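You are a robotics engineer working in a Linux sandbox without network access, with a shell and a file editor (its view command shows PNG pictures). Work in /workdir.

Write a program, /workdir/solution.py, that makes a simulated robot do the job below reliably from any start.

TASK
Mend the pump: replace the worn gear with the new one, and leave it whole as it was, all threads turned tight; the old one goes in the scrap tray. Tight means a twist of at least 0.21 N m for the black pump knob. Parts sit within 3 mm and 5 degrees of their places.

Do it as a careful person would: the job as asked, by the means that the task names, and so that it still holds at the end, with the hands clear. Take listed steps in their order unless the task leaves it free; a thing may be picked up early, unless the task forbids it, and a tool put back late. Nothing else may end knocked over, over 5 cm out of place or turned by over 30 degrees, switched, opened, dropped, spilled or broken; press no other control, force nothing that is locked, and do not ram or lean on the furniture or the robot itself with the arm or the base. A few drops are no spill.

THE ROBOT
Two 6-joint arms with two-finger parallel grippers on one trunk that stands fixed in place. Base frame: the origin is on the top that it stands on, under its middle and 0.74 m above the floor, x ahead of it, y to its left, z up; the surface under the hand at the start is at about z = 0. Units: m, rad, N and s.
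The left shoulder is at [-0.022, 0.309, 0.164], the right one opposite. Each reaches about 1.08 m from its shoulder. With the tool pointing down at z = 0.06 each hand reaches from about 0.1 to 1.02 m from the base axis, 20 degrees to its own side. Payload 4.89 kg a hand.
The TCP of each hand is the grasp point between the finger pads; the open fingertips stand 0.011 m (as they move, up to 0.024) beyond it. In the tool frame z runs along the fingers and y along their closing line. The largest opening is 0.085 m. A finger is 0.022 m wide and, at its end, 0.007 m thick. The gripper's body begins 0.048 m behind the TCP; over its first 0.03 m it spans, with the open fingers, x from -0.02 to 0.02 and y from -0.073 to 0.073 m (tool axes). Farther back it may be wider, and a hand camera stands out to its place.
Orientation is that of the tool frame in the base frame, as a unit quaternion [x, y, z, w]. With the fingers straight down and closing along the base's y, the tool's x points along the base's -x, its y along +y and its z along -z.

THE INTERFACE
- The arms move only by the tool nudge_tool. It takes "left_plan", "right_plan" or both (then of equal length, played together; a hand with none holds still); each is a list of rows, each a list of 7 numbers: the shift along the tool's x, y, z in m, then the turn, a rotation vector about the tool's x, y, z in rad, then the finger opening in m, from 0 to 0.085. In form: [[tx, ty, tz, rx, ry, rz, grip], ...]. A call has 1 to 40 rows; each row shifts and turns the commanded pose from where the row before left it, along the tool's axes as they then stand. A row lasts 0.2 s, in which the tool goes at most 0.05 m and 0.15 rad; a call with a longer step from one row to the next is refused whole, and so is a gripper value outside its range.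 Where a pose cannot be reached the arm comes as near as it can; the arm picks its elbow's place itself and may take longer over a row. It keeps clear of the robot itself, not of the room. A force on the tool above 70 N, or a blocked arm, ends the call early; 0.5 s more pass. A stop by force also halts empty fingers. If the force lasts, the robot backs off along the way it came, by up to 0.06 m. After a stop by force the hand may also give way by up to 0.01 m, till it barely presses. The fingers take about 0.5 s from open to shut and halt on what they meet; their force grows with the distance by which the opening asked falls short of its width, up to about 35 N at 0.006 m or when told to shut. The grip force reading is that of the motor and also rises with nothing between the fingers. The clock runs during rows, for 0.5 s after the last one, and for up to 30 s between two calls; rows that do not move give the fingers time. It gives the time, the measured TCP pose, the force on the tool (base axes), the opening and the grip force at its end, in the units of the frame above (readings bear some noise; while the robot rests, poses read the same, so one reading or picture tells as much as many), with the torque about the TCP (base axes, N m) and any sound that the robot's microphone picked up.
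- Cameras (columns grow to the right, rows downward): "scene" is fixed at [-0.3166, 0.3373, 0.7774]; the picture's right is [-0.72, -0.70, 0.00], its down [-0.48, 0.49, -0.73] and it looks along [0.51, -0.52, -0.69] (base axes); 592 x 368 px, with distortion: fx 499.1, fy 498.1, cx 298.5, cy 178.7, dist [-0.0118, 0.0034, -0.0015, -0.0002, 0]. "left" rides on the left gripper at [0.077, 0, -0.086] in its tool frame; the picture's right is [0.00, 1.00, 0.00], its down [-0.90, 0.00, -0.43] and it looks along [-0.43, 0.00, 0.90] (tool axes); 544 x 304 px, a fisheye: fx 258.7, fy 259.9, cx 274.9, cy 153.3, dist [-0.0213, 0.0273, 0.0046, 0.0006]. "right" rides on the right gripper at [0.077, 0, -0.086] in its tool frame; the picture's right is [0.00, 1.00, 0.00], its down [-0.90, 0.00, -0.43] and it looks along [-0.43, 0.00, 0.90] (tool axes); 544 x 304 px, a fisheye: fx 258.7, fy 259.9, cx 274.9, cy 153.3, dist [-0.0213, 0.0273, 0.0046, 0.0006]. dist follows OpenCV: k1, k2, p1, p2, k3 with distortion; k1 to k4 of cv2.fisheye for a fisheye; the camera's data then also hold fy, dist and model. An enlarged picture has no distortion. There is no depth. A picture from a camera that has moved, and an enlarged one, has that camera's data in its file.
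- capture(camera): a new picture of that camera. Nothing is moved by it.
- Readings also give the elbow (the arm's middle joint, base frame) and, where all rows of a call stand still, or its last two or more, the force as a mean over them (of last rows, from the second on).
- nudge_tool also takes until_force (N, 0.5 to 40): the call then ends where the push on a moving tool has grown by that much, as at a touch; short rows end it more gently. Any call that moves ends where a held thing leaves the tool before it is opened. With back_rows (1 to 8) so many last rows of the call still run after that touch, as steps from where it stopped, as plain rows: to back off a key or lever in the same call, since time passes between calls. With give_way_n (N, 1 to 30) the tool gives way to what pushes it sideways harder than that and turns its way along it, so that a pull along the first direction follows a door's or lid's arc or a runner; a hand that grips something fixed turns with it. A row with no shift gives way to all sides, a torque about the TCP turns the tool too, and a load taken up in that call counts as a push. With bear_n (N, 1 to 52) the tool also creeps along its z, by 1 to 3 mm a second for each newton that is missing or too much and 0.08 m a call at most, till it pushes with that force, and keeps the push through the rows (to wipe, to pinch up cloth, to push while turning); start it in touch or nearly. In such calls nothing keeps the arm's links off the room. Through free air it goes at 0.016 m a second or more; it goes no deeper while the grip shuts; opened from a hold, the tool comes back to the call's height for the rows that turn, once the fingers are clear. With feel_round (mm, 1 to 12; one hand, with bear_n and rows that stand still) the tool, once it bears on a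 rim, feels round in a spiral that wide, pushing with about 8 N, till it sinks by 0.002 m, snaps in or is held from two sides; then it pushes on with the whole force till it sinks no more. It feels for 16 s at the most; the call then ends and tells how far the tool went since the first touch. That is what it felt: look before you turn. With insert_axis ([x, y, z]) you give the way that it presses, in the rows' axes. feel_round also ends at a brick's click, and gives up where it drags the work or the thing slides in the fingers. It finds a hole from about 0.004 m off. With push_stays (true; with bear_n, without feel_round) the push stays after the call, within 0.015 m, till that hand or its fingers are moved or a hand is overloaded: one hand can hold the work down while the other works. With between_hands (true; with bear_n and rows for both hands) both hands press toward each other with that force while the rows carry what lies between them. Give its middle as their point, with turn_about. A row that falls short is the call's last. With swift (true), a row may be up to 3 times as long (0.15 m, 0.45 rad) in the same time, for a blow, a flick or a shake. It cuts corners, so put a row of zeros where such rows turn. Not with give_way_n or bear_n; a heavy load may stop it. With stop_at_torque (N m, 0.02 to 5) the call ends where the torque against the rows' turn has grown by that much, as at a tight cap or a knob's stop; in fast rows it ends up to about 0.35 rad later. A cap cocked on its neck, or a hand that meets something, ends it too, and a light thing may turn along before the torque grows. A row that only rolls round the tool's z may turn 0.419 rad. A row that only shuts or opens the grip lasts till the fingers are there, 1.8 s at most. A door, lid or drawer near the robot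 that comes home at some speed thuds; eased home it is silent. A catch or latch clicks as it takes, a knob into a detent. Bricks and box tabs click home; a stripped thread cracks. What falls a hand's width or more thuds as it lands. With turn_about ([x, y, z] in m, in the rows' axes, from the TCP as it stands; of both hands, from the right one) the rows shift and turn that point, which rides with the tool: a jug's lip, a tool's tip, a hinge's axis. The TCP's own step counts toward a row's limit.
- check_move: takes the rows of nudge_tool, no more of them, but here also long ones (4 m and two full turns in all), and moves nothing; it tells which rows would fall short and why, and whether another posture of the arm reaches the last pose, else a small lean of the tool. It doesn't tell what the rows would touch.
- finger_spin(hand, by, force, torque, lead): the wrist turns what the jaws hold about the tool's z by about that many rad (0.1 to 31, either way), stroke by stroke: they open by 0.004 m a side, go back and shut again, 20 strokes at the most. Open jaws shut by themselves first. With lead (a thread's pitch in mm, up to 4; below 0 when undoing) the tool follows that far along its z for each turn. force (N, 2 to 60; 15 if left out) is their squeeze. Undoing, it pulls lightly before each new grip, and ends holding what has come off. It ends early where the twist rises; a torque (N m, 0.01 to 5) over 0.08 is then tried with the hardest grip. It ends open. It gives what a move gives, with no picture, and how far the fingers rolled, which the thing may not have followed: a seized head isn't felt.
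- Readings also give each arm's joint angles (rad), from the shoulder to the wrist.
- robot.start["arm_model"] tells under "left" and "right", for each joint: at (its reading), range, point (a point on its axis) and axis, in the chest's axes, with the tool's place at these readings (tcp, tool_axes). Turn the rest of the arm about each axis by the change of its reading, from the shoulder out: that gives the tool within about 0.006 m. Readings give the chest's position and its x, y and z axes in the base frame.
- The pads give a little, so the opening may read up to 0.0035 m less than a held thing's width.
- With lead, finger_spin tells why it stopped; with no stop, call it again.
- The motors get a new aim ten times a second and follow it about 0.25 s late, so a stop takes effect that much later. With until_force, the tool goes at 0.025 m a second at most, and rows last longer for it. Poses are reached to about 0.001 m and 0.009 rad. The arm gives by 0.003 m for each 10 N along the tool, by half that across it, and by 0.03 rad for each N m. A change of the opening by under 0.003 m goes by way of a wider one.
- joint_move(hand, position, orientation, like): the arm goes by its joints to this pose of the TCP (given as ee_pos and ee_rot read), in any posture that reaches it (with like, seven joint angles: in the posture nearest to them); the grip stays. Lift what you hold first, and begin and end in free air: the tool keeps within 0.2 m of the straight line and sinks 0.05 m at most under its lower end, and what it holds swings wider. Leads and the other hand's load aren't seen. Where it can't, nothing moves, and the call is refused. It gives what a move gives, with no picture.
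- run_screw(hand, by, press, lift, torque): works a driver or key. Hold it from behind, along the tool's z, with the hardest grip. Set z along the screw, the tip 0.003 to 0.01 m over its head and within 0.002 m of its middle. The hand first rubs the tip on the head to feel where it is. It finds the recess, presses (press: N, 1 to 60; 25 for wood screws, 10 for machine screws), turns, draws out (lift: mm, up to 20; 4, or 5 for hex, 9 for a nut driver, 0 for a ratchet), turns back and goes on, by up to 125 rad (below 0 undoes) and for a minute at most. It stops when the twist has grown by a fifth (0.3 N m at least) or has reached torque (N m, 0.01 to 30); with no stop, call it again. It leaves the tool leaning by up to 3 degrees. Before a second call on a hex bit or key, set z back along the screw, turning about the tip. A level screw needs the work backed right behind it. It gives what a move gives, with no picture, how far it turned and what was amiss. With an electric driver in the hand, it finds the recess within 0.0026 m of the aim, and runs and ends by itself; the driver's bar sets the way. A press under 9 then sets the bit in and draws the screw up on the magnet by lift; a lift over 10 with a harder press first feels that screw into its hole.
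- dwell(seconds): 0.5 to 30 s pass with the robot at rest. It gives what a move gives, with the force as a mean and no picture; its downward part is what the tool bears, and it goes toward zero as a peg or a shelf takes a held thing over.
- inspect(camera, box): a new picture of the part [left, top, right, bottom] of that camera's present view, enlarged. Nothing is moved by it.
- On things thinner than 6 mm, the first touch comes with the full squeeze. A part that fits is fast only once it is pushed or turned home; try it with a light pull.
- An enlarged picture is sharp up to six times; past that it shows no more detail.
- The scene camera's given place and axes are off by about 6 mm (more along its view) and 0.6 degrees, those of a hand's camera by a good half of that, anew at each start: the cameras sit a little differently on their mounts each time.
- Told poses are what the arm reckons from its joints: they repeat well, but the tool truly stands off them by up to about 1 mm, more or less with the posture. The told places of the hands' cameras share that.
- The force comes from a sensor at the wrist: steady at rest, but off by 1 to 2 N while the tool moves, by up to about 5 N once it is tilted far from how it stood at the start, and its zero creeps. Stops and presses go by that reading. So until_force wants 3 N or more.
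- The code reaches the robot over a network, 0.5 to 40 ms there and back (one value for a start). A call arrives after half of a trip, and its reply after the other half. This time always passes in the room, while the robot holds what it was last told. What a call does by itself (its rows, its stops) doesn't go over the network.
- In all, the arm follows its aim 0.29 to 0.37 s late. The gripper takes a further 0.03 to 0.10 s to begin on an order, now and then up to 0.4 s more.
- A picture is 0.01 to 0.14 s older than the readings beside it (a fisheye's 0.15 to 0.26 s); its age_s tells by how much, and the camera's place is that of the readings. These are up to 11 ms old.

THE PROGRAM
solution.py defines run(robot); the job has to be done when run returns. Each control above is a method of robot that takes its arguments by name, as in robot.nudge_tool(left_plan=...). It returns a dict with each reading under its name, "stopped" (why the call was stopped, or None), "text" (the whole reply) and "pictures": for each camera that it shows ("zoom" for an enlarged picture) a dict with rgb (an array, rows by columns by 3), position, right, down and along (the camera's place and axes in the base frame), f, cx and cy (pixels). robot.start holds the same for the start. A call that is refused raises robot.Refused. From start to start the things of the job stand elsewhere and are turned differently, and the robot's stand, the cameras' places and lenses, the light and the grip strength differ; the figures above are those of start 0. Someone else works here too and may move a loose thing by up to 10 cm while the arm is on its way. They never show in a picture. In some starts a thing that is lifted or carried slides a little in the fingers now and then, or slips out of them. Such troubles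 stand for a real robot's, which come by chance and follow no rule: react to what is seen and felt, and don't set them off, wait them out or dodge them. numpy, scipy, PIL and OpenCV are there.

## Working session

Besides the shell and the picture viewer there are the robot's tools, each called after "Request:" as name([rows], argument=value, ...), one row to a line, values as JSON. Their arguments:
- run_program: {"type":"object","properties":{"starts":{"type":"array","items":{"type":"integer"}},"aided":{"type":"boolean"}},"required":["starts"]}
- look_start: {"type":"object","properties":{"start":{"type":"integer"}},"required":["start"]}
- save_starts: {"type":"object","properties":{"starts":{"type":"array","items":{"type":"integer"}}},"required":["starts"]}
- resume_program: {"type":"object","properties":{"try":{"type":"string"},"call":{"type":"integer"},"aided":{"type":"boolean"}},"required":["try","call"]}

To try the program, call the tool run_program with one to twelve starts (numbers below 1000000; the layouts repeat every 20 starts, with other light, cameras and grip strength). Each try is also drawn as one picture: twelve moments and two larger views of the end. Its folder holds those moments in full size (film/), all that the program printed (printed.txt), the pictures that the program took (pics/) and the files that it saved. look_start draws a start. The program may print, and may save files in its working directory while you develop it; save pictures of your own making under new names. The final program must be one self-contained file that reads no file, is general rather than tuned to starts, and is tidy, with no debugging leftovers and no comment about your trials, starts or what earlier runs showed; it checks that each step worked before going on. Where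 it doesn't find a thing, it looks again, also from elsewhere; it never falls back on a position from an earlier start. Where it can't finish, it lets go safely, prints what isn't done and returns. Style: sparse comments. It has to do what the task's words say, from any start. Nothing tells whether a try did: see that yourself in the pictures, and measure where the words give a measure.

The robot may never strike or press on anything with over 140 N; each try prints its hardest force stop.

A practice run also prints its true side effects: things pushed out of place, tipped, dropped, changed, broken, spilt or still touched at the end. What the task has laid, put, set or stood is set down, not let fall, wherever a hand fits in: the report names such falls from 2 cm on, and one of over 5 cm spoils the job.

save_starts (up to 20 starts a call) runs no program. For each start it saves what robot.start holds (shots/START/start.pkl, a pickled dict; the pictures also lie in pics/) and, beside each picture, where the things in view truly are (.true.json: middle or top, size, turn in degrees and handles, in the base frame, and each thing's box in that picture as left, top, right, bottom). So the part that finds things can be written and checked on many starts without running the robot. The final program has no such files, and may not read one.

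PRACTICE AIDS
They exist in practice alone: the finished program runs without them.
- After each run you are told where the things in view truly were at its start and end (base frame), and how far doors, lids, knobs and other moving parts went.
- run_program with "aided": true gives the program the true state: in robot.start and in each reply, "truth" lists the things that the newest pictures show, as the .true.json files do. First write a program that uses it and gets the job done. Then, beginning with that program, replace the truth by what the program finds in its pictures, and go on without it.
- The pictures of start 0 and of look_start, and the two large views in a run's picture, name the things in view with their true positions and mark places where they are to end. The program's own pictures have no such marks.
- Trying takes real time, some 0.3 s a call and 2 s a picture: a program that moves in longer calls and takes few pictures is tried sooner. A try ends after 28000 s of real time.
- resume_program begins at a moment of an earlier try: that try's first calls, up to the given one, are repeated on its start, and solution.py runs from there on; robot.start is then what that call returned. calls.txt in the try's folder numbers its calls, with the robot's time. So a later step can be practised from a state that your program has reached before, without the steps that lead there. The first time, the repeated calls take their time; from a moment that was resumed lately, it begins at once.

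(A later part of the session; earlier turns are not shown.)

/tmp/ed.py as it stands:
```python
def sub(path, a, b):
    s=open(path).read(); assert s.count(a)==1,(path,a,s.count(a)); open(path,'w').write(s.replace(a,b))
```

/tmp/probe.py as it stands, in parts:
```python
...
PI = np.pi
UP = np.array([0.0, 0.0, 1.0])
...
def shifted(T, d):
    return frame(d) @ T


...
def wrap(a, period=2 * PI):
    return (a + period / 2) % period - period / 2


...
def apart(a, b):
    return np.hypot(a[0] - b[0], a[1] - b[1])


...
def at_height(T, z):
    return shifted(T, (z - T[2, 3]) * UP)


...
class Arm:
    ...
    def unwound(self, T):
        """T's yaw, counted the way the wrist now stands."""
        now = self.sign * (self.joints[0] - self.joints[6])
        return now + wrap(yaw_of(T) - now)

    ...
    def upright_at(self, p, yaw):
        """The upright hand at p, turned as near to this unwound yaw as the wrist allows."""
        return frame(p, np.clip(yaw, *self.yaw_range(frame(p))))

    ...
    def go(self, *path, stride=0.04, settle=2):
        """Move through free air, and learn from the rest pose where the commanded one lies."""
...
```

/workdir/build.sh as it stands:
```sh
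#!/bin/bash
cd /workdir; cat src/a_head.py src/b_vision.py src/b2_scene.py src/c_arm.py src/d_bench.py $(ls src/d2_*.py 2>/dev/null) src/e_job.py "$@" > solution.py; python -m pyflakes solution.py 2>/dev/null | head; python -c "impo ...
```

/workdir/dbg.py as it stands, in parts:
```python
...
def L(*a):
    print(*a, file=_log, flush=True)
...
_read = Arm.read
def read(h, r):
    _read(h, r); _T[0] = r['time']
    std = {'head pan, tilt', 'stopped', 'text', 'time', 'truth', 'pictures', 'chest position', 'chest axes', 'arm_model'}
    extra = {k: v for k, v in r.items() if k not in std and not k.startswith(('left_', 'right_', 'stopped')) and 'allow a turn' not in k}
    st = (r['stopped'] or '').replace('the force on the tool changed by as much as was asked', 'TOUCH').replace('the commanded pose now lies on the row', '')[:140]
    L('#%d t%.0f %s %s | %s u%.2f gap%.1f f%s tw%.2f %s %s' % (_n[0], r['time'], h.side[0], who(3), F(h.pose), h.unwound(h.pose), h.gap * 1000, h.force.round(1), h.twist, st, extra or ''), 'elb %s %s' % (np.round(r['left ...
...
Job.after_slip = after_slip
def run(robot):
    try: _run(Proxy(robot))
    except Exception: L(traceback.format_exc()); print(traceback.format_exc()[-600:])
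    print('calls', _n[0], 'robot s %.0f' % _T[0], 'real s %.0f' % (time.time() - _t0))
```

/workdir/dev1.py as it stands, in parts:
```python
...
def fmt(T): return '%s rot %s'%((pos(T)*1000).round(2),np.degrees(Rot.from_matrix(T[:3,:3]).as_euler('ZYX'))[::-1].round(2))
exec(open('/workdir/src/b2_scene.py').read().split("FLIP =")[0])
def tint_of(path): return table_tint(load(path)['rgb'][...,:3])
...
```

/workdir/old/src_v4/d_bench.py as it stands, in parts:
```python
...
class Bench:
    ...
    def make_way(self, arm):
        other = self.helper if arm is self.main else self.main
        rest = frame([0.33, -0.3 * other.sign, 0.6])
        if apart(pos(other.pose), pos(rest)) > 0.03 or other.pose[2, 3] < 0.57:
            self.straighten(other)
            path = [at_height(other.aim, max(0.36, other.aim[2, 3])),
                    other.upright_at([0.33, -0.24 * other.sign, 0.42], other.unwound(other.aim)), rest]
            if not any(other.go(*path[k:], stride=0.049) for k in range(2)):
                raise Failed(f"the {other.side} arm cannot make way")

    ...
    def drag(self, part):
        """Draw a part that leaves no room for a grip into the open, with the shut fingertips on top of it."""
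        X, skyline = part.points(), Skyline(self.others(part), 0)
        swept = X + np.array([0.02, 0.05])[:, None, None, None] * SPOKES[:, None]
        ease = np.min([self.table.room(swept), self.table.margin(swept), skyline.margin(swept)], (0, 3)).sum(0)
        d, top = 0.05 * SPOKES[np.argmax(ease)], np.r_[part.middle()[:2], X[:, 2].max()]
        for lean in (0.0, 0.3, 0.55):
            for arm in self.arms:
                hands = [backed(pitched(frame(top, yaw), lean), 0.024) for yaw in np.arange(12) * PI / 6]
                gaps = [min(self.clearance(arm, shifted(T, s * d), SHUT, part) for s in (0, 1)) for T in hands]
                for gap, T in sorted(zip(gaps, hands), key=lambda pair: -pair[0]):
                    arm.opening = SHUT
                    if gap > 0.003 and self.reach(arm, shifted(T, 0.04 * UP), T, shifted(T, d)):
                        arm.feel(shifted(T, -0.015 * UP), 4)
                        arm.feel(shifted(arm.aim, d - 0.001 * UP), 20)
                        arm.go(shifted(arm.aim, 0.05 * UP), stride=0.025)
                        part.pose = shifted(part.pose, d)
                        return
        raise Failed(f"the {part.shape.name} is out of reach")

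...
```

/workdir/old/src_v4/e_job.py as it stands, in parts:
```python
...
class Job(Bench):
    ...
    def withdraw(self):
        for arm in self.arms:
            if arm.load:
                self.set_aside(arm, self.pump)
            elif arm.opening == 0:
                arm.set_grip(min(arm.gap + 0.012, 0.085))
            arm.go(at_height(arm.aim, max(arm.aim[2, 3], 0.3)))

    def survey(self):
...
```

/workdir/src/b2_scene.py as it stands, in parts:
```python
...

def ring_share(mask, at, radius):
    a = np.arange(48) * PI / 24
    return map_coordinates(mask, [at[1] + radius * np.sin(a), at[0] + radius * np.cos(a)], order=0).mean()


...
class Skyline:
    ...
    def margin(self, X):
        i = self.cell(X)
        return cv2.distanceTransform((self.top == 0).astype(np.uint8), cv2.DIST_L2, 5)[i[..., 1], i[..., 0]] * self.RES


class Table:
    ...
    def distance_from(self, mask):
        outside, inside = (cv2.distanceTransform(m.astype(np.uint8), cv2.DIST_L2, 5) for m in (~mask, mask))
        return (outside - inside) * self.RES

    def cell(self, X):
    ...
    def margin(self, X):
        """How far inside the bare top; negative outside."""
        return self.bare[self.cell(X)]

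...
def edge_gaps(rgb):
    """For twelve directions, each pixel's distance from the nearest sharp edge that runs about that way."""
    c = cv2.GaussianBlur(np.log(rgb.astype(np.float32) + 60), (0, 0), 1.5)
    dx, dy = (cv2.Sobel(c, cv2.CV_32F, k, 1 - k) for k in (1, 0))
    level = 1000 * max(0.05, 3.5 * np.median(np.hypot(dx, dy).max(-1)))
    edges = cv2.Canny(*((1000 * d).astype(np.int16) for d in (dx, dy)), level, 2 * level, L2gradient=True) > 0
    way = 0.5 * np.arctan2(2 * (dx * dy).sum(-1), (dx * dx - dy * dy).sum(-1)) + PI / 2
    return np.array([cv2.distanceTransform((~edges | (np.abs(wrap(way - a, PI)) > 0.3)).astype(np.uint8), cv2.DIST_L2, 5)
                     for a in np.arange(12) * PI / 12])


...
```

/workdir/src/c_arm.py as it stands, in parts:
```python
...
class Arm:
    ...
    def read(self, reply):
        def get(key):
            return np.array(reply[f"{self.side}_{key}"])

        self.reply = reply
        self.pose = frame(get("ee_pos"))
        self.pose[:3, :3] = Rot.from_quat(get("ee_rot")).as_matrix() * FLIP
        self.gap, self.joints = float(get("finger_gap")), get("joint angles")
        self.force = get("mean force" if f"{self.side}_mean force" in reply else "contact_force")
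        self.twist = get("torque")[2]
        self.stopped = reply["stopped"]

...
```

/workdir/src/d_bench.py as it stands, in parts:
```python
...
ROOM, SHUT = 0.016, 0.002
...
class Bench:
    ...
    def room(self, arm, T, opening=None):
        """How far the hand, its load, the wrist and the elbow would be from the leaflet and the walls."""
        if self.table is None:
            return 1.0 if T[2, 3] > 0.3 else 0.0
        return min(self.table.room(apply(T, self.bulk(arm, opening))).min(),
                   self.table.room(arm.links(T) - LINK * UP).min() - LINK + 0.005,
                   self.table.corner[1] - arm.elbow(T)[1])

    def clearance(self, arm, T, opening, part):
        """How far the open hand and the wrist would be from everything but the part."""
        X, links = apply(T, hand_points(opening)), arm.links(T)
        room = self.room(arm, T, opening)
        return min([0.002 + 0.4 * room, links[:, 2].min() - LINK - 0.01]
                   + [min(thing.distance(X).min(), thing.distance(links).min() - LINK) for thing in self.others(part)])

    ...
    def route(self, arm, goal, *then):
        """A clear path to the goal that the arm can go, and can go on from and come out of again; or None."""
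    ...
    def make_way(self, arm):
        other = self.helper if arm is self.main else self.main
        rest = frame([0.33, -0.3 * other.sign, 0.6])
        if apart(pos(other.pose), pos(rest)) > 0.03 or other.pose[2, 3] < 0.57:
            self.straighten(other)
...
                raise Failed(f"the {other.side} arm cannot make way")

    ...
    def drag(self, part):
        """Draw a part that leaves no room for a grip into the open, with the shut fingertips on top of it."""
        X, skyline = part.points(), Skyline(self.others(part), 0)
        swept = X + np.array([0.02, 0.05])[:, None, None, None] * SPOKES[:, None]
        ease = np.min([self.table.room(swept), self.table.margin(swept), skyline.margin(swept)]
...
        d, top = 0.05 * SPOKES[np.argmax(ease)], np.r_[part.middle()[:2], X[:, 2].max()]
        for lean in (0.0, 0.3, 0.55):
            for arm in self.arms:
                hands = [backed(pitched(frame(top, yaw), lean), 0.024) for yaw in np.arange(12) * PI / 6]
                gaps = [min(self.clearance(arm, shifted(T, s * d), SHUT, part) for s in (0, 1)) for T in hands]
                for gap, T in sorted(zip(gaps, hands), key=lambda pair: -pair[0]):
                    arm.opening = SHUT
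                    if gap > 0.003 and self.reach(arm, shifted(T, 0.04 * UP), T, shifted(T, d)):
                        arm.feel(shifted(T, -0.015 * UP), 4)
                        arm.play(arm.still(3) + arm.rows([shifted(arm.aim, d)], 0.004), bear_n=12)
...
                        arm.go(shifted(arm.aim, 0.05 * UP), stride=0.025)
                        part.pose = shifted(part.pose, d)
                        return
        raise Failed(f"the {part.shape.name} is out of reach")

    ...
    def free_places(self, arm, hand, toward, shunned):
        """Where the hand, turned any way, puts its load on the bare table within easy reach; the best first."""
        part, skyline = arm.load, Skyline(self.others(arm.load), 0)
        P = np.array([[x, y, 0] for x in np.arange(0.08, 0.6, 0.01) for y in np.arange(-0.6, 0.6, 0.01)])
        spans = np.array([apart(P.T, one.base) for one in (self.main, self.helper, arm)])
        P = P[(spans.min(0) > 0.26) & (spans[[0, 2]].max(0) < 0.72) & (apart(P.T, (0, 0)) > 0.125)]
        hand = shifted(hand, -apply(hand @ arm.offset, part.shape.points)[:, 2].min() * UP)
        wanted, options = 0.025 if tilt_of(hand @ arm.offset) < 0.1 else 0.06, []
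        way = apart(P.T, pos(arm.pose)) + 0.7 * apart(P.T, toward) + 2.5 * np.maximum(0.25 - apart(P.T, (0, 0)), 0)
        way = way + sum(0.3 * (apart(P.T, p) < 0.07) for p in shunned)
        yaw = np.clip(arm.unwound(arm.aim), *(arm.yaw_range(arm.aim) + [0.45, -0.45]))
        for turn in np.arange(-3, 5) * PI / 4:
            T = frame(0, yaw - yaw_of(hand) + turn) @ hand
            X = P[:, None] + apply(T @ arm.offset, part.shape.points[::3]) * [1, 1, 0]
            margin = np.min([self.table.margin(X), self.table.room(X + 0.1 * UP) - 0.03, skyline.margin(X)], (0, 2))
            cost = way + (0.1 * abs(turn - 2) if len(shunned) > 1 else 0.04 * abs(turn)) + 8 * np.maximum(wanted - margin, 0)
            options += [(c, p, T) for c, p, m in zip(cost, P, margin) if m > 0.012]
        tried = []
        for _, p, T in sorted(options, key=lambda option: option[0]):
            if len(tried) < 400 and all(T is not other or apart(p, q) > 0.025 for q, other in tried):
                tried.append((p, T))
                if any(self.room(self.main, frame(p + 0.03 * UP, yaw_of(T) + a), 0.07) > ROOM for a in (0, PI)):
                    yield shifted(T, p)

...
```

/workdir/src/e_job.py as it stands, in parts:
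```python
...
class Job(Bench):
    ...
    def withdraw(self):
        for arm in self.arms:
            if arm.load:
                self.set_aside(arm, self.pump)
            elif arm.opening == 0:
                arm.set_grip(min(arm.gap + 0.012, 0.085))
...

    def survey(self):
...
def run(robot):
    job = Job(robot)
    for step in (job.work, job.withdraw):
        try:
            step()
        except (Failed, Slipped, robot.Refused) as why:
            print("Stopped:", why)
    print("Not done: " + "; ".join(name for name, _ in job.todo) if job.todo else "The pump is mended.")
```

View /workdir/runs/016_start12/film.png

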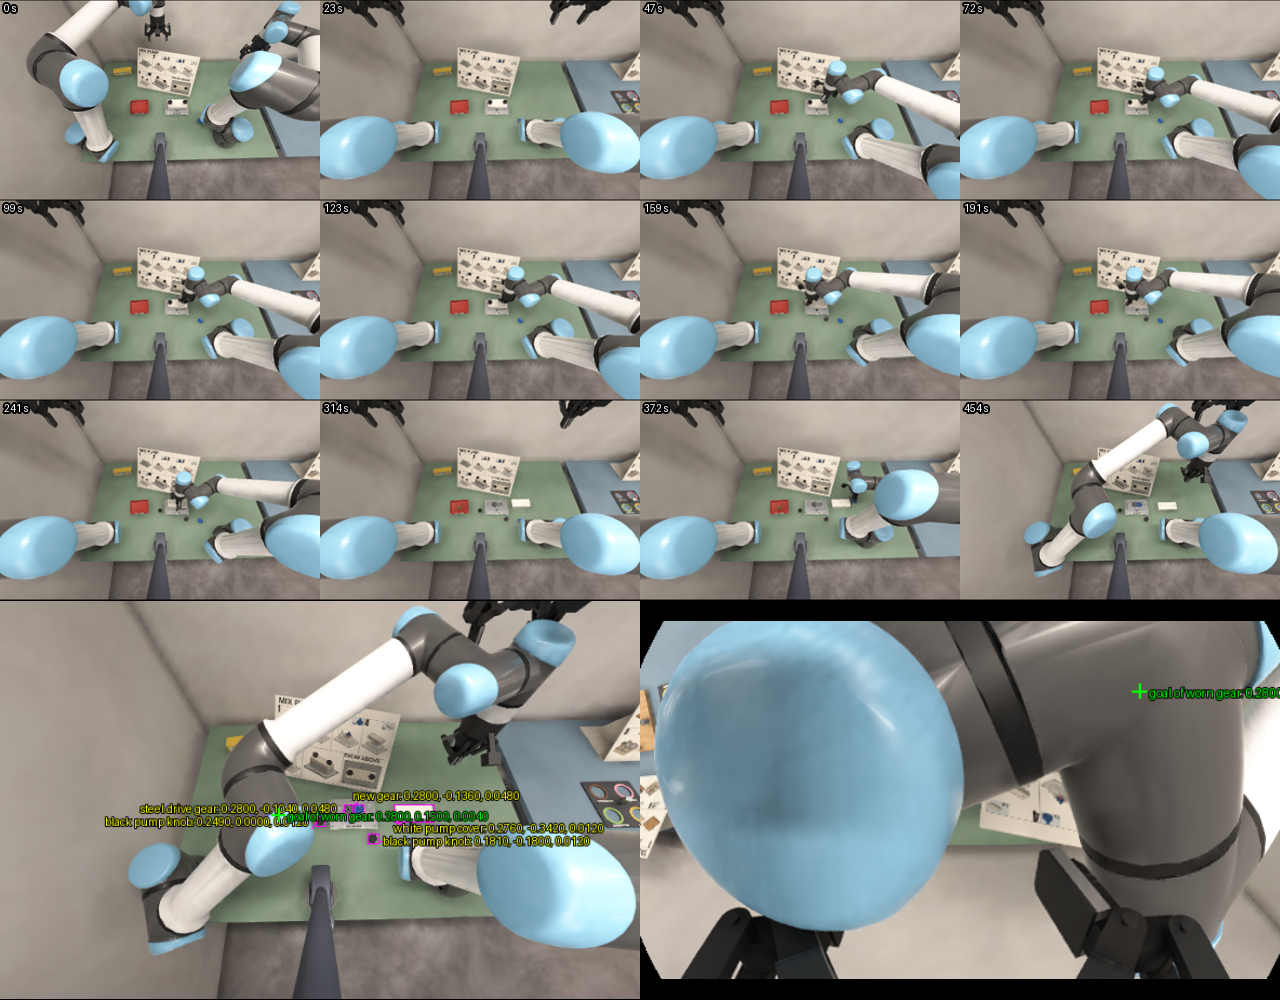

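```bash
cd /workdir && grep -n "bear_n=12" src/d_bench.py && cat > /tmp/e2.py <<'EOF'
import sys; sys.path.insert(0,'/tmp')
from ed import sub
p='/workdir/src/d_bench.py'
sub(p,'''            path = [at_height(other.aim, max(0.36, other.aim[2, 3])),
                    other.upright_at([0.33, -0.24 * other.sign, 0.42], other.unwound(other.aim)), rest]
            if not any(other.go(*path[k:], stride=0.049) for k in range(2)):
''','''            home_side = other.upright_at([0.33, -0.24 * other.sign, 0.42], other.unwound(other.aim))
            path = self.route(other, home_side) or [at_height(other.aim, max(0.32, other.aim[2, 3])), home_side]
            if not any(other.go(*way, rest, stride=0.049) for way in (path, [home_side])):
''')
sub(p,'''        ease = np.min([self.table.room(swept), self.table.margin(swept), skyline.margin(swept)], (0, 3)).sum(0)
''','''        ease = np.min([self.table.room(swept), self.table.margin(swept), skyline.margin(swept)]
                      + [apart(swept.T, arm.base).T - 0.2 for arm in self.arms], (0, 3)).sum(0)
''')
sub(p,'''                        arm.go(shifted(arm.aim, 0.05 * UP), stride=0.025)
                        part.pose = shifted(part.pose, d)
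''','''                        arm.opening = 3 * SHUT
                        arm.go(shifted(arm.aim, 0.05 * UP), stride=0.025)
                        part.pose = shifted(part.pose, d)
''')
p='/workdir/src/e_job.py'
sub(p,'''            arm.go(at_height(arm.aim, max(arm.aim[2, 3], 0.3)))
''','''            if arm.aim[2, 3] < 0.22:
                arm.go(at_height(arm.aim, 0.22))
''')
EOF
python /tmp/e2.py && sed -i "s/std = {'stopped', /std = {'head pan, tilt', 'stopped', /" dbg.py && ./build.sh dbg.py && cat mockall.sh mockr.sh && sed -n 1,200p mock.py | cut -c1-200
```

```text
327:                        arm.play(arm.still(3) + arm.rows([shifted(arm.aim, d)], 0.004), bear_n=12)
1815 solution.py
#!/bin/bash
cd /workdir; export PYTHONPATH=.:$PYTHONPATH OMP_NUM_THREADS=1
echo 0 1 3 5 7 12 13 14 15 16 | tr ' ' '\n' | xargs -P2 -I{} sh -c "python mock.py {} $1 > /tmp/m{}.txt 2>&1"
for s in 0 1 3 5 7 12 13 14 15 16; do echo == $s; cut -c1-150 /tmp/m$s.txt | grep -v " True w" | head -14; done
#!/bin/bash
cd /workdir; export PYTHONPATH=.:$PYTHONPATH OMP_NUM_THREADS=1
seed=$1; shift
echo $@ | tr ' ' '\n' | xargs -P2 -I{} sh -c "timeout 270 python mock.py {} $seed > /tmp/m{}.txt 2>&1"
for s in $@; do echo "== $s: ok $(grep -c ' ok t' /tmp/m$s.txt)"; grep -v " ok t[0-9]\{1,2\} n[0-9]\{1,2\} cpu[0-9]\{1,2\} pen-\|mended\|^calls\|^leaflet" /tmp/m$s.txt | sed 's/  */ /g' | cut -c1-130 | head -12; done
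import sys,pickle,glob,os,time
from dev0 import *
s=int(sys.argv[1])
exec(open('solution.py').read().replace("open('log.txt', 'w')","open('/tmp/log%d.txt'%s,'w')"))
import json
_t=json.load(open(f'shots/{s}/pics/000_scene.true.json')); _t=[x for x in (_t if isinstance(_t,list) else _t['things']) if x['name']=='leaflet']; _t=_t[0] if _t else dict(centre=[2,0,0],yaw=-90)
LEAF=frame(np.array(_t['centre'])*[1,1,0],np.radians(_t['yaw']))
PEN=[-0.05]
W=(0.032,0.0125,0.056,0.039,0.024)
class R:
    class Refused(Exception): pass
    def __init__(r):
        r.start=pickle.load(open(f'shots/{s}/start.pkl','rb')); r.T={}; r.gap={}; r.t=0; r.pull=0; r.n=0
        for a in('left','right'):
            T=frame(r.start[a+'_ee_pos']); T[:3,:3]=Rot.from_quat(r.start[a+'_ee_rot']).as_matrix(); r.T[a]=T; r.gap[a]=0.085
    def reply(r,stopped=None,fz=0,tw=0):
        d=dict(stopped=stopped,time=r.t,text='',left_elbow=[0,0,0])
        for a,T in r.T.items():
            H=T@np.diag([-1.,1,-1,1]); arm=[x for x in JOB.arms if x.side==a][0]; m=np.mean(arm.yaw_range(H)); y=m+wrap(yaw_of(H)-m)
            d.update({a+'_ee_pos':pos(T),a+'_ee_rot':Rot.from_matrix(T[:3,:3]).as_quat(),a+'_finger_gap':r.gap[a],a+'_joint angles':[y*arm.sign,0,0,0,0,0,0],a+'_contact_force':[0,0,fz],a+'_torque':[0,
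        return d
    def nudge_tool(r,**k):
        a='left' if 'left_plan' in k else 'right'; st=None; fz=tw=0; w=who(3)+who(5)
        for row in k[a+'_plan']:
            assert np.linalg.norm(row[:3])<=0.05 and (np.linalg.norm(row[3:6])<=0.15 or (abs(row[5])<=0.419 and not any(row[3:5]))),row
            r.T[a]=moved(r.T[a],np.array(row[:6])); r.t+=0.2
            X=apply(inv(LEAF)@r.T[a]@np.diag([-1.,1,-1,1]),Bench.bulk([x for x in JOB.arms if x.side==a][0],r.gap[a])); X=X[(abs(X[:,0])<.21)&(X[:,2]<.265)&(X[:,1]<.1)]
            if len(X) and (X[:,1]+.0965-.51*X[:,2]).max()>PEN[0]: PEN[0]=(X[:,1]+.0965-.51*X[:,2]).max(); PEN[1:]=[who(3),X[np.argmax(X[:,1]-.51*X[:,2])]*1000,F(r.T[a])]
            if row[6]>0: r.gap[a]=row[6]
            elif r.gap[a] not in W: r.gap[a]=0.032 if 'regrip' in w else GRIP[0].width
        r.t+=0.5
        if 'until_force' in k and('set_down' in w or 'seat' in w): st='touch'; r.T[a]=shifted(r.T[a],(0.008 if 'set_down' in w else 0.005)*UP)*1 if np.array(k[a+'_plan'])[0,2]>0 else r.T[a]
        
        if 'stop_at_torque' in k: r.n+=1; st='torque' if r.n%8 in(7,0) else None
        elif 'fit_knob' in w and 'regrip' not in w: tw=0.5
        return r.reply(st,fz,tw)
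    def check_move(r,**k):
        a='left' if 'left_plan' in k else 'right'; T=r.T[a]; ok=True
        for row in k[a+'_plan']:
            for i in range(1,6):
                H=moved(T,np.array(row[:6])*i/5)@np.diag([-1.,1,-1,1]); arm=[x for x in JOB.arms if x.side==a][0]
                c=(min(apart(apply(H,WRIST),[.06,y]) for y in(.42,-.42))>0.232, apart(apply(H,hand_points(0.05)).T,(0,0)).min()>0.015, apart(arm.links(H).T,(0,0)).min()>0.06)
                if not all(c) and ok is True: ok='short %s %s'%(c,F(H))
            T=moved(T,np.array(row[:6]))
        return dict(text='ok' if ok is True else ok)
    def capture(r,camera): return dict(pictures={camera:load(sorted(f for f in glob.glob(f'runs/009_start{s}/pics/*_{camera}.png') if '000_' not in f)[0])})
    def inspect(r,camera,box): return dict(pictures={'zoom':load('runs/008_start1/pics/141_zoom.png')})
match=lambda v,sh,near,reach:(0.9,frame(near,[yaw_of(t.pose) for t in JOB.things if t.shape is sh][0] if sh is COVER else 0))
refine=lambda v,sh,pose,*a:(0.9,pose)
calibrate=lambda v,sh,poses:(np.zeros(6),[moved(JOB.pump.pose,[e*STUD_OUT,0,COVER_Z,0,0,0]) for e in(-1,1)],[1])
Job.redness_round=lambda *a:1
_v=Arm.view
def view(a,p):
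    v=_v(a,p); _c=np.eye(4); _a=np.radians(25.5); _c[:3,:3]=np.c_[[0,1,0],[-np.cos(_a),0,-np.sin(_a)],[-np.sin(_a),0,np.cos(_a)]]; _c[:3,3]=[0.077,0,-0.086]; v.hand=v.told@inv(_c)@np.diag([-1.,1,-1,1]
Arm.view=view
_i=Job.__init__
def init(j,r):
    global JOB; JOB=j; _i(j,r)
Job.__init__=init
GRIP=[None]; _gr=Bench.grasp
def gr(b,arm,part,grip): GRIP[0]=grip; return _gr(b,arm,part,grip)
Bench.grasp=gr
_sd=Bench.set_down
def sd(b,arm,*a):
    p=arm.load; h=arm.grip.hand; ok=_sd(b,arm,*a); len(sys.argv)<3 and print('  ',arm.side,p.shape.name,ok,'w%.0f'%(arm.grip.width*1000),F(p.pose),'pick',F(h),'place %.0f %.0f'%(np.degrees(yaw_of(arm.
Bench.set_down=sd
def loc(b,p,unmoved=False):
    if tilt_of(p.pose)<0.2: b.settle(p,frame(p.middle()*[1,1,0],yaw_of(p.pose)))
    b.located=p
Bench.locate=loc
if len(sys.argv)>2:
    def work(j):
        j.survey(); rng=np.random.default_rng(int(sys.argv[2]))
        j.cover.pose=j.cover.home
        for part,tilts in ((j.knobs[0],[(0,PI),(0,PI/2),(0,.82),(0,0)]),(j.new_gear,[(0,2.13),(0,PI/2),(0,.55),(0,0)]),(j.cover,[(0,PI),(PI/2,0),(0,0)])):
            for roll,tilt in tilts:
                near=rng.random()<0.4
                for _ in range(100000):
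                    p=pos(j.pump.pose)+np.r_[rng.uniform(-.22,.22,2),0]
                    part.pose=shifted(part.shape.on_ground(moved(frame(0,rng.uniform(0,7)),[0,0,0,roll,tilt,0])),p); X=part.points()
                    Y=apply(inv(LEAF),X); lg=-(Y[:,1]+.0965-.51*Y[:,2]).max()
                    if lg>0 and (lg<0.005 or not near) and min(t.distance(X).min() for t in j.others(part))>0.002 and j.table.margin(X).min()>-0.02 and apart(X.T,(0,0)).min()>0.06 and min(apart(X.T,a.
                t0,n0,c0,name=_T[0],_n[0],time.time(),'%s %s lg%.0f'%(part.shape.name,F(part.pose),lg*1000)
                try: j.fetch(part); r='ok t%.0f n%d cpu%.0f'%(_T[0]-t0,_n[0]-n0,time.time()-c0); j.set_aside(j.main,j.pump)
                except Failed as f: r='FAILED %s'%f; [setattr(a,'load',None) for a in j.arms]; j.main.opening=j.helper.opening=0.085
                print(name,r,'pen%.0f'%(PEN[0]*1000),flush=True); PEN[0]=-0.05
        j.todo=[]
    Job.work=work
run(R()); print('leaflet %.0f'%(PEN[0]*1000),*(PEN[1:] if PEN[0]>0 else []))
```

```bash
cd /workdir && ./build.sh && awk 'length>120{print FILENAME": "FNR": "length}' src/*.py; python - <<'EOF'
import ast,re
s=open('solution.py').read()
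t=ast.parse(s)
names=set()
for n in ast.walk(t):
    if isinstance(n,(ast.FunctionDef,ast.ClassDef)): names.add(n.name)
    if isinstance(n,ast.Attribute) and isinstance(n.ctx,ast.Store): names.add(n.attr)
    if isinstance(n,ast.Name) and isinstance(n.ctx,ast.Store) and n.id.isupper(): names.add(n.id)
for k in sorted(names):
    if len(re.findall(r'\b'+k+r'\b',s))<2: print('unused',k)
loads={n.attr for n in ast.walk(t) if isinstance(n,ast.Attribute) and isinstance(n.ctx,ast.Load)}
print([n.attr for n in ast.walk(t) if isinstance(n,ast.Attribute) and isinstance(n.ctx,ast.Store) and n.attr not in loads])
EOF
grep -n "#" solution.py; tail -c 200 src/c_arm.py | cat -A | tail -4; tail -c 100 src/d_bench.py | cat -A | tail -3; python -m pycodestyle --max-line-length=120 solution.py 2>&1 | head
```

```text
1737 solution.py
src/b2_scene.py: 239: 121
src/d_bench.py: 411: 125
['reply', 'force', 'twist']
13:# The pump: distances from its middle and heights over the table.
        box = np.r_[np.maximum(middle - half, 0), np.minimum(middle + half, size)]$
        return self.view(self.robot.inspect(camera=self.side, box=[int(b) for b in box])["pictures"]["zoom"])$
$
$
hands in places):$
            raise Failed(f"there is no free place for the {arm.load.shape.name}")$
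python3.13: No module named pycodestyle
```

```bash
cd /workdir && grep -h "tighten<fit_knob" runs/016_start{1,5,8}/log.txt runs/015_start*/log.txt | grep -v "go<" | sed 's/.*r [a-z_<]* |//; s/{.*//' | cut -c1-200 | head -40
```

```text
 [229.7 -71.1  99.3] y-147.5 t0.3 u3.71 gap44.8 f[0.5 0.  0.2] tw0.02   
#392 t654 r tighten<fit_knob<<module> | [229.7 -70.9  99.5] y-167.7 t0.3 u3.36 gap31.4 f[-0.4 -0.8  2.4] tw-0.25 stopped in row 8 (right hand): the torque grew by the amount asked; the commanded pose 
 [229.9  31.   99.7] y-138.2 t0.2 u3.87 gap44.5 f[0.1 0.6 0.2] tw0.03   
#470 t813 r tighten<fit_knob<<module> | [230.1  31.   99.7] y-171.7 t0.0 u3.29 gap30.7 f[1.2 2.1 0.5] tw-0.01 stopped in row 13 (right hand): the torque grew by the amount asked; the commanded pose is
 [179.7 -71.3  99.2] y-141.4 t0.3 u3.82 gap44.4 f[0.5 0.  0.2] tw-0.02  
#395 t714 r tighten<fit_knob<<module> | [180.4 -71.1  99.2] y177.3 t0.3 u3.09 gap30.4 f[-1.5 -2.6  3.3] tw-0.41 stopped in row 16 (right hand): the torque grew by the amount asked; the commanded pose 
 [179.7  30.9  99.1] y-132.9 t0.3 u3.96 gap43.6 f[ 0.4  0.  -0.2] tw-0.01  
#474 t874 r tighten<fit_knob<<module> | [180.1  31.2  99.1] y-148.0 t0.2 u3.70 gap30.8 f[ 0.3 -0.2  0.7] tw-0.42 stopped in row 7 (right hand): the torque grew by the amount asked; the commanded pose 
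 [ 280.4 -170.3   99.6] y-165.7 t0.3 u3.39 gap44.4 f[-0.4 -0.2 -0.2] tw0.00   
#301 t628 r tighten<fit_knob<<module> | [ 280.5 -171.    99.5] y156.8 t0.2 u2.74 gap30.8 f[2.7 2.6 0.2] tw-0.25 stopped in row 16 (right hand): the torque grew by the amount asked; the commanded pose 
 [279.9 -68.6 100.5] y-152.1 t0.5 u3.63 gap44.9 f[-0.6 -0.1  0.5] tw0.00   
#377 t794 r tighten<fit_knob<<module> | [280.  -68.7 100.4] y-175.0 t0.3 u3.23 gap30.8 f[ 1.3  3.1 -0.2] tw-0.03 stopped in row 9 (right hand): the torque grew by the amount asked; the commanded pose 
 [229.6 -70.9  99.9] y-172.1 t0.3 u3.28 gap30.8 f[ 0.  -0.5 -0.1] tw-0.36 stopped in row 10 (right hand): the torque grew by the amount asked; the commanded pose is now the measured one  
 [229.5  31.1 100. ] y-173.1 t0.2 u3.26 gap30.4 f[ 1.4  2.9 -0.6] tw0.13 stopped in row 14 (right hand): the torque grew by the amount asked; the commanded pose is now the measured one  
 [ 229.9 -121.2   99.2] y177.4 t0.3 u3.10 gap30.9 f[-1.6 -1.1  2.6] tw-0.28 stopped in row 12 (right hand): the torque grew by the amount asked; the commanded pose is now the measured one 
 [229.7 -19.3 100.3] y-173.8 t0.0 u3.25 gap30.3 f[-0.8 -0.6  1.1] tw-0.30 stopped in row 13 (right hand): the torque grew by the amount asked; the commanded pose is now the measured one 
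 [ 231.  -171.1  100. ] y160.7 t0.5 u2.80 gap30.4 f[-2.  -1.8  2.3] tw-0.41 stopped in row 15 (right hand): the torque grew by the amount asked; the commanded pose is now the measured one 
 [230.3 -69.   99.9] y178.5 t0.1 u3.12 gap30.4 f[-0.2  0.1 -0.6] tw-0.47 stopped in row 14 (right hand): the torque grew by the amount asked; the commanded pose is now the measured one 
 [231.2  29.3  99.5] y-162.4 t0.1 u3.45 gap30.4 f[-0.9  1.7 -0.1] tw-0.19 stopped in row 10 (right hand): the torque grew by the amount asked; the commanded pose is now the measured one  
 [230.5 131.1 100.4] y-159.3 t0.3 u3.50 gap30.7 f[-2.  -2.5  2.7] tw-0.27 stopped in row 11 (right hand): the torque grew by the amount asked; the commanded pose is now the measured one  
```

```bash
cd /workdir && grep -n "screw_down\|tighten" runs/016_start8/log.txt | grep -v "regrip_knob" | head -14 | sed 's/{.*//' | cut -c1-220; ls runs/016_start8 | head; grep -n "stop_at_torque" runs/016_start8/calls.txt | tail -3 | cut -c1-400
```

```text
227:#272 t551 r screw_down<fit_knob<<module> | [ 280.2 -170.5  105. ] y-143.0 t0.1 u-2.50 gap31.3 f[ 1.2 -3.3  5.6] tw0.01   
231:#276 t562 r screw_down<fit_knob<<module> | [ 279.5 -170.9  104. ] y-143.6 t0.2 u-2.51 gap31.6 f[ 1.7 -3.6  5.9] tw0.02   
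235:#280 t573 r screw_down<fit_knob<<module> | [ 279.5 -170.9  102.9] y-143.3 t0.1 u-2.50 gap31.3 f[ 2.6 -2.1  2.8] tw0.04   
239:#284 t584 r screw_down<fit_knob<<module> | [ 279.7 -170.9  101.9] y-143.4 t0.1 u-2.50 gap30.8 f[-0.6  0.2  3.6] tw0.03   
243:#288 t594 r screw_down<fit_knob<<module> | [ 279.8 -170.9  100.4] y-143.4 t0.0 u-2.50 gap30.8 f[ 2.4 -2.3  2.5] tw0.03   
247:#292 t605 r screw_down<fit_knob<<module> | [ 279.6 -171.1   99.3] y-143.3 t0.2 u-2.50 gap31.6 f[ 2.4 -2.2  2.6] tw0.03   
252:#297 t617 r screw_down<fit_knob<<module> | [ 280.5 -170.4  100. ] y46.2 t0.3 u0.81 gap31.6 f[ 0.  -0.6 -0.2] tw-0.14 stopped in row 15 (right hand): the torque grew by the amount asked; the commanded pose is now the 
256:#301 t628 r tighten<fit_knob<<module> | [ 280.5 -171.    99.5] y156.8 t0.2 u2.74 gap30.8 f[2.7 2.6 0.2] tw-0.25 stopped in row 16 (right hand): the torque grew by the amount asked; the commanded pose is now the measu
292:#349 t720 r screw_down<fit_knob<<module> | [280.  -68.9 104.4] y-129.1 t0.0 u-2.25 gap31.3 f[-0.6 -0.4  3.5] tw0.03   
296:#353 t731 r screw_down<fit_knob<<module> | [279.9 -68.8 103.6] y-128.9 t0.1 u-2.25 gap30.4 f[ 1.9 -2.3  5.2] tw0.02   
300:#357 t742 r screw_down<fit_knob<<module> | [279.7 -69.  102.7] y-128.9 t0.1 u-2.25 gap30.8 f[ 2.  -3.3  5.8] tw0.03   
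304:#361 t752 r screw_down<fit_knob<<module> | [279.5 -69.1 101.8] y-129.1 t0.2 u-2.25 gap31.3 f[ 2.4 -1.4  3.5] tw0.02   
308:#365 t764 r screw_down<fit_knob<<module> | [279.7 -68.9 100.1] y-129.1 t0.1 u-2.25 gap31.6 f[-0.9 -0.2  3.4] tw0.03   
312:#369 t774 r screw_down<fit_knob<<module> | [279.5 -69.1 100.5] y-129.3 t0.1 u-2.26 gap31.3 f[ 2.2 -2.   2.6] tw0.03   
calls.txt
data.pkl
film
film.png
log.txt
pics
printed.txt
solution.py
```

```bash
cd /workdir && cat > /tmp/e3.py <<'EOF'
import sys; sys.path.insert(0,'/tmp')
from ed import sub
p='/workdir/src/c_arm.py'
sub(p,'''        self.reply = reply
''','')
sub(p,'''        self.force = get("mean force" if f"{self.side}_mean force" in reply else "contact_force")
        self.twist = get("torque")[2]
''','')
p='/workdir/src/b2_scene.py'
sub(p,'''    return np.array([cv2.distanceTransform((~edges | (np.abs(wrap(way - a, PI)) > 0.3)).astype(np.uint8), cv2.DIST_L2, 5)
                     for a in np.arange(12) * PI / 12])
''','''    return np.array([pixels_to(edges & (np.abs(wrap(way - a, PI)) <= 0.3)) for a in np.arange(12) * PI / 12])
''')
sub(p,'''def ring_share(''','''def pixels_to(mask):
    return cv2.distanceTransform((~mask).astype(np.uint8), cv2.DIST_L2, 5)


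def ring_share(''')
sub(p,'''        return cv2.distanceTransform((self.top == 0).astype(np.uint8), cv2.DIST_L2, 5)[i[..., 1], i[..., 0]] * self.RES
''','''        return pixels_to(self.top != 0)[i[..., 1], i[..., 0]] * self.RES
''')
sub(p,'''        outside, inside = (cv2.distanceTransform(m.astype(np.uint8), cv2.DIST_L2, 5) for m in (~mask, mask))
        return (outside - inside) * self.RES
''','''        return (pixels_to(mask) - pixels_to(~mask)) * self.RES
''')
p='/workdir/src/d_bench.py'
sub(p,'''            cost = way + (0.1 * abs(turn - 2) if len(shunned) > 1 else 0.04 * abs(turn)) + 8 * np.maximum(wanted - margin, 0)
''','''            turning = 0.1 * abs(turn - 2) if len(shunned) > 1 else 0.04 * abs(turn)
            cost = way + turning + 8 * np.maximum(wanted - margin, 0)
''')
sub(p,'''        """How far the open hand and the wrist would be from everything but the part."""
''','''        """How far the open hand and the wrist would be from all but the part; the rough room map counts for less."""
''')
p='/workdir/src/e_job.py'
sub(p,'''        except (Failed, Slipped, robot.Refused) as why:
            print("Stopped:", why)
''','''        except Exception as why:
            print(f"Stopped ({type(why).__name__}): {why}")
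''')
p='/workdir/dbg.py'
sub(p,'''    _read(h, r); _T[0] = r['time']
''','''    _read(h, r); _T[0] = r['time']; h.force = np.array(r.get(h.side + '_mean force', r[h.side + '_contact_force'])); h.twist = r[h.side + '_torque'][2]
''')
sub(p,'''def run(robot):
''','''_work = Job.work
def work(j):
    try: _work(j)
    except Exception: L(traceback.format_exc()); raise
Job.work = work
def run(robot):
''')
EOF
python /tmp/e3.py; for f in src/*.py; do python - "$f" <<'EOF'
import sys
p=sys.argv[1]; s=open(p).read().rstrip('\n')+('\n' if 'e_job' in p else '\n\n\n'); open(p,'w').write(s)
EOF
done; ./build.sh dbg.py && timeout 560 ./mockall.sh | head -60
```

```text
1822 solution.py
== 0
The pump is mended.
calls 274 robot s 461 real s 7
leaflet -19
== 1
The pump is mended.
calls 260 robot s 443 real s 6
leaflet -19
== 3
The pump is mended.
calls 259 robot s 440 real s 6
leaflet -18
== 5
   right worn gear False w12 [178.  -36.4  30. ] y72.0 t0.0 pick [178.  -36.4  72. ] y90.0 t0.0 place 90 0 t206 n145 cpu6
The pump is mended.
calls 391 robot s 496 real s 13
leaflet -26
== 7
The pump is mended.
calls 260 robot s 446 real s 6
leaflet -50
== 12
The pump is mended.
calls 274 robot s 457 real s 8
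leaflet -46
== 13
The pump is mended.
calls 260 robot s 444 real s 6
leaflet -32
== 14
   right worn gear False w12 [176.   63.6  30. ] y72.0 t0.0 pick [176.   63.6  72. ] y90.0 t0.0 place 90 0 t207 n122 cpu7
The pump is mended.
calls 303 robot s 484 real s 12
leaflet -50
== 15
   right worn gear False w12 [180.   12.6  30. ] y72.0 t0.0 pick [180.   12.6  72. ] y90.0 t0.0 place 90 0 t210 n123 cpu6
The pump is mended.
calls 288 robot s 484 real s 9
leaflet -30
== 16
   right worn gear False w12 [130.  -87.4  30. ] y72.0 t0.0 pick [130.  -87.4  72. ] y90.0 t0.0 place 90 0 t218 n148 cpu8
The pump is mended.
calls 325 robot s 506 real s 13
leaflet -18
```

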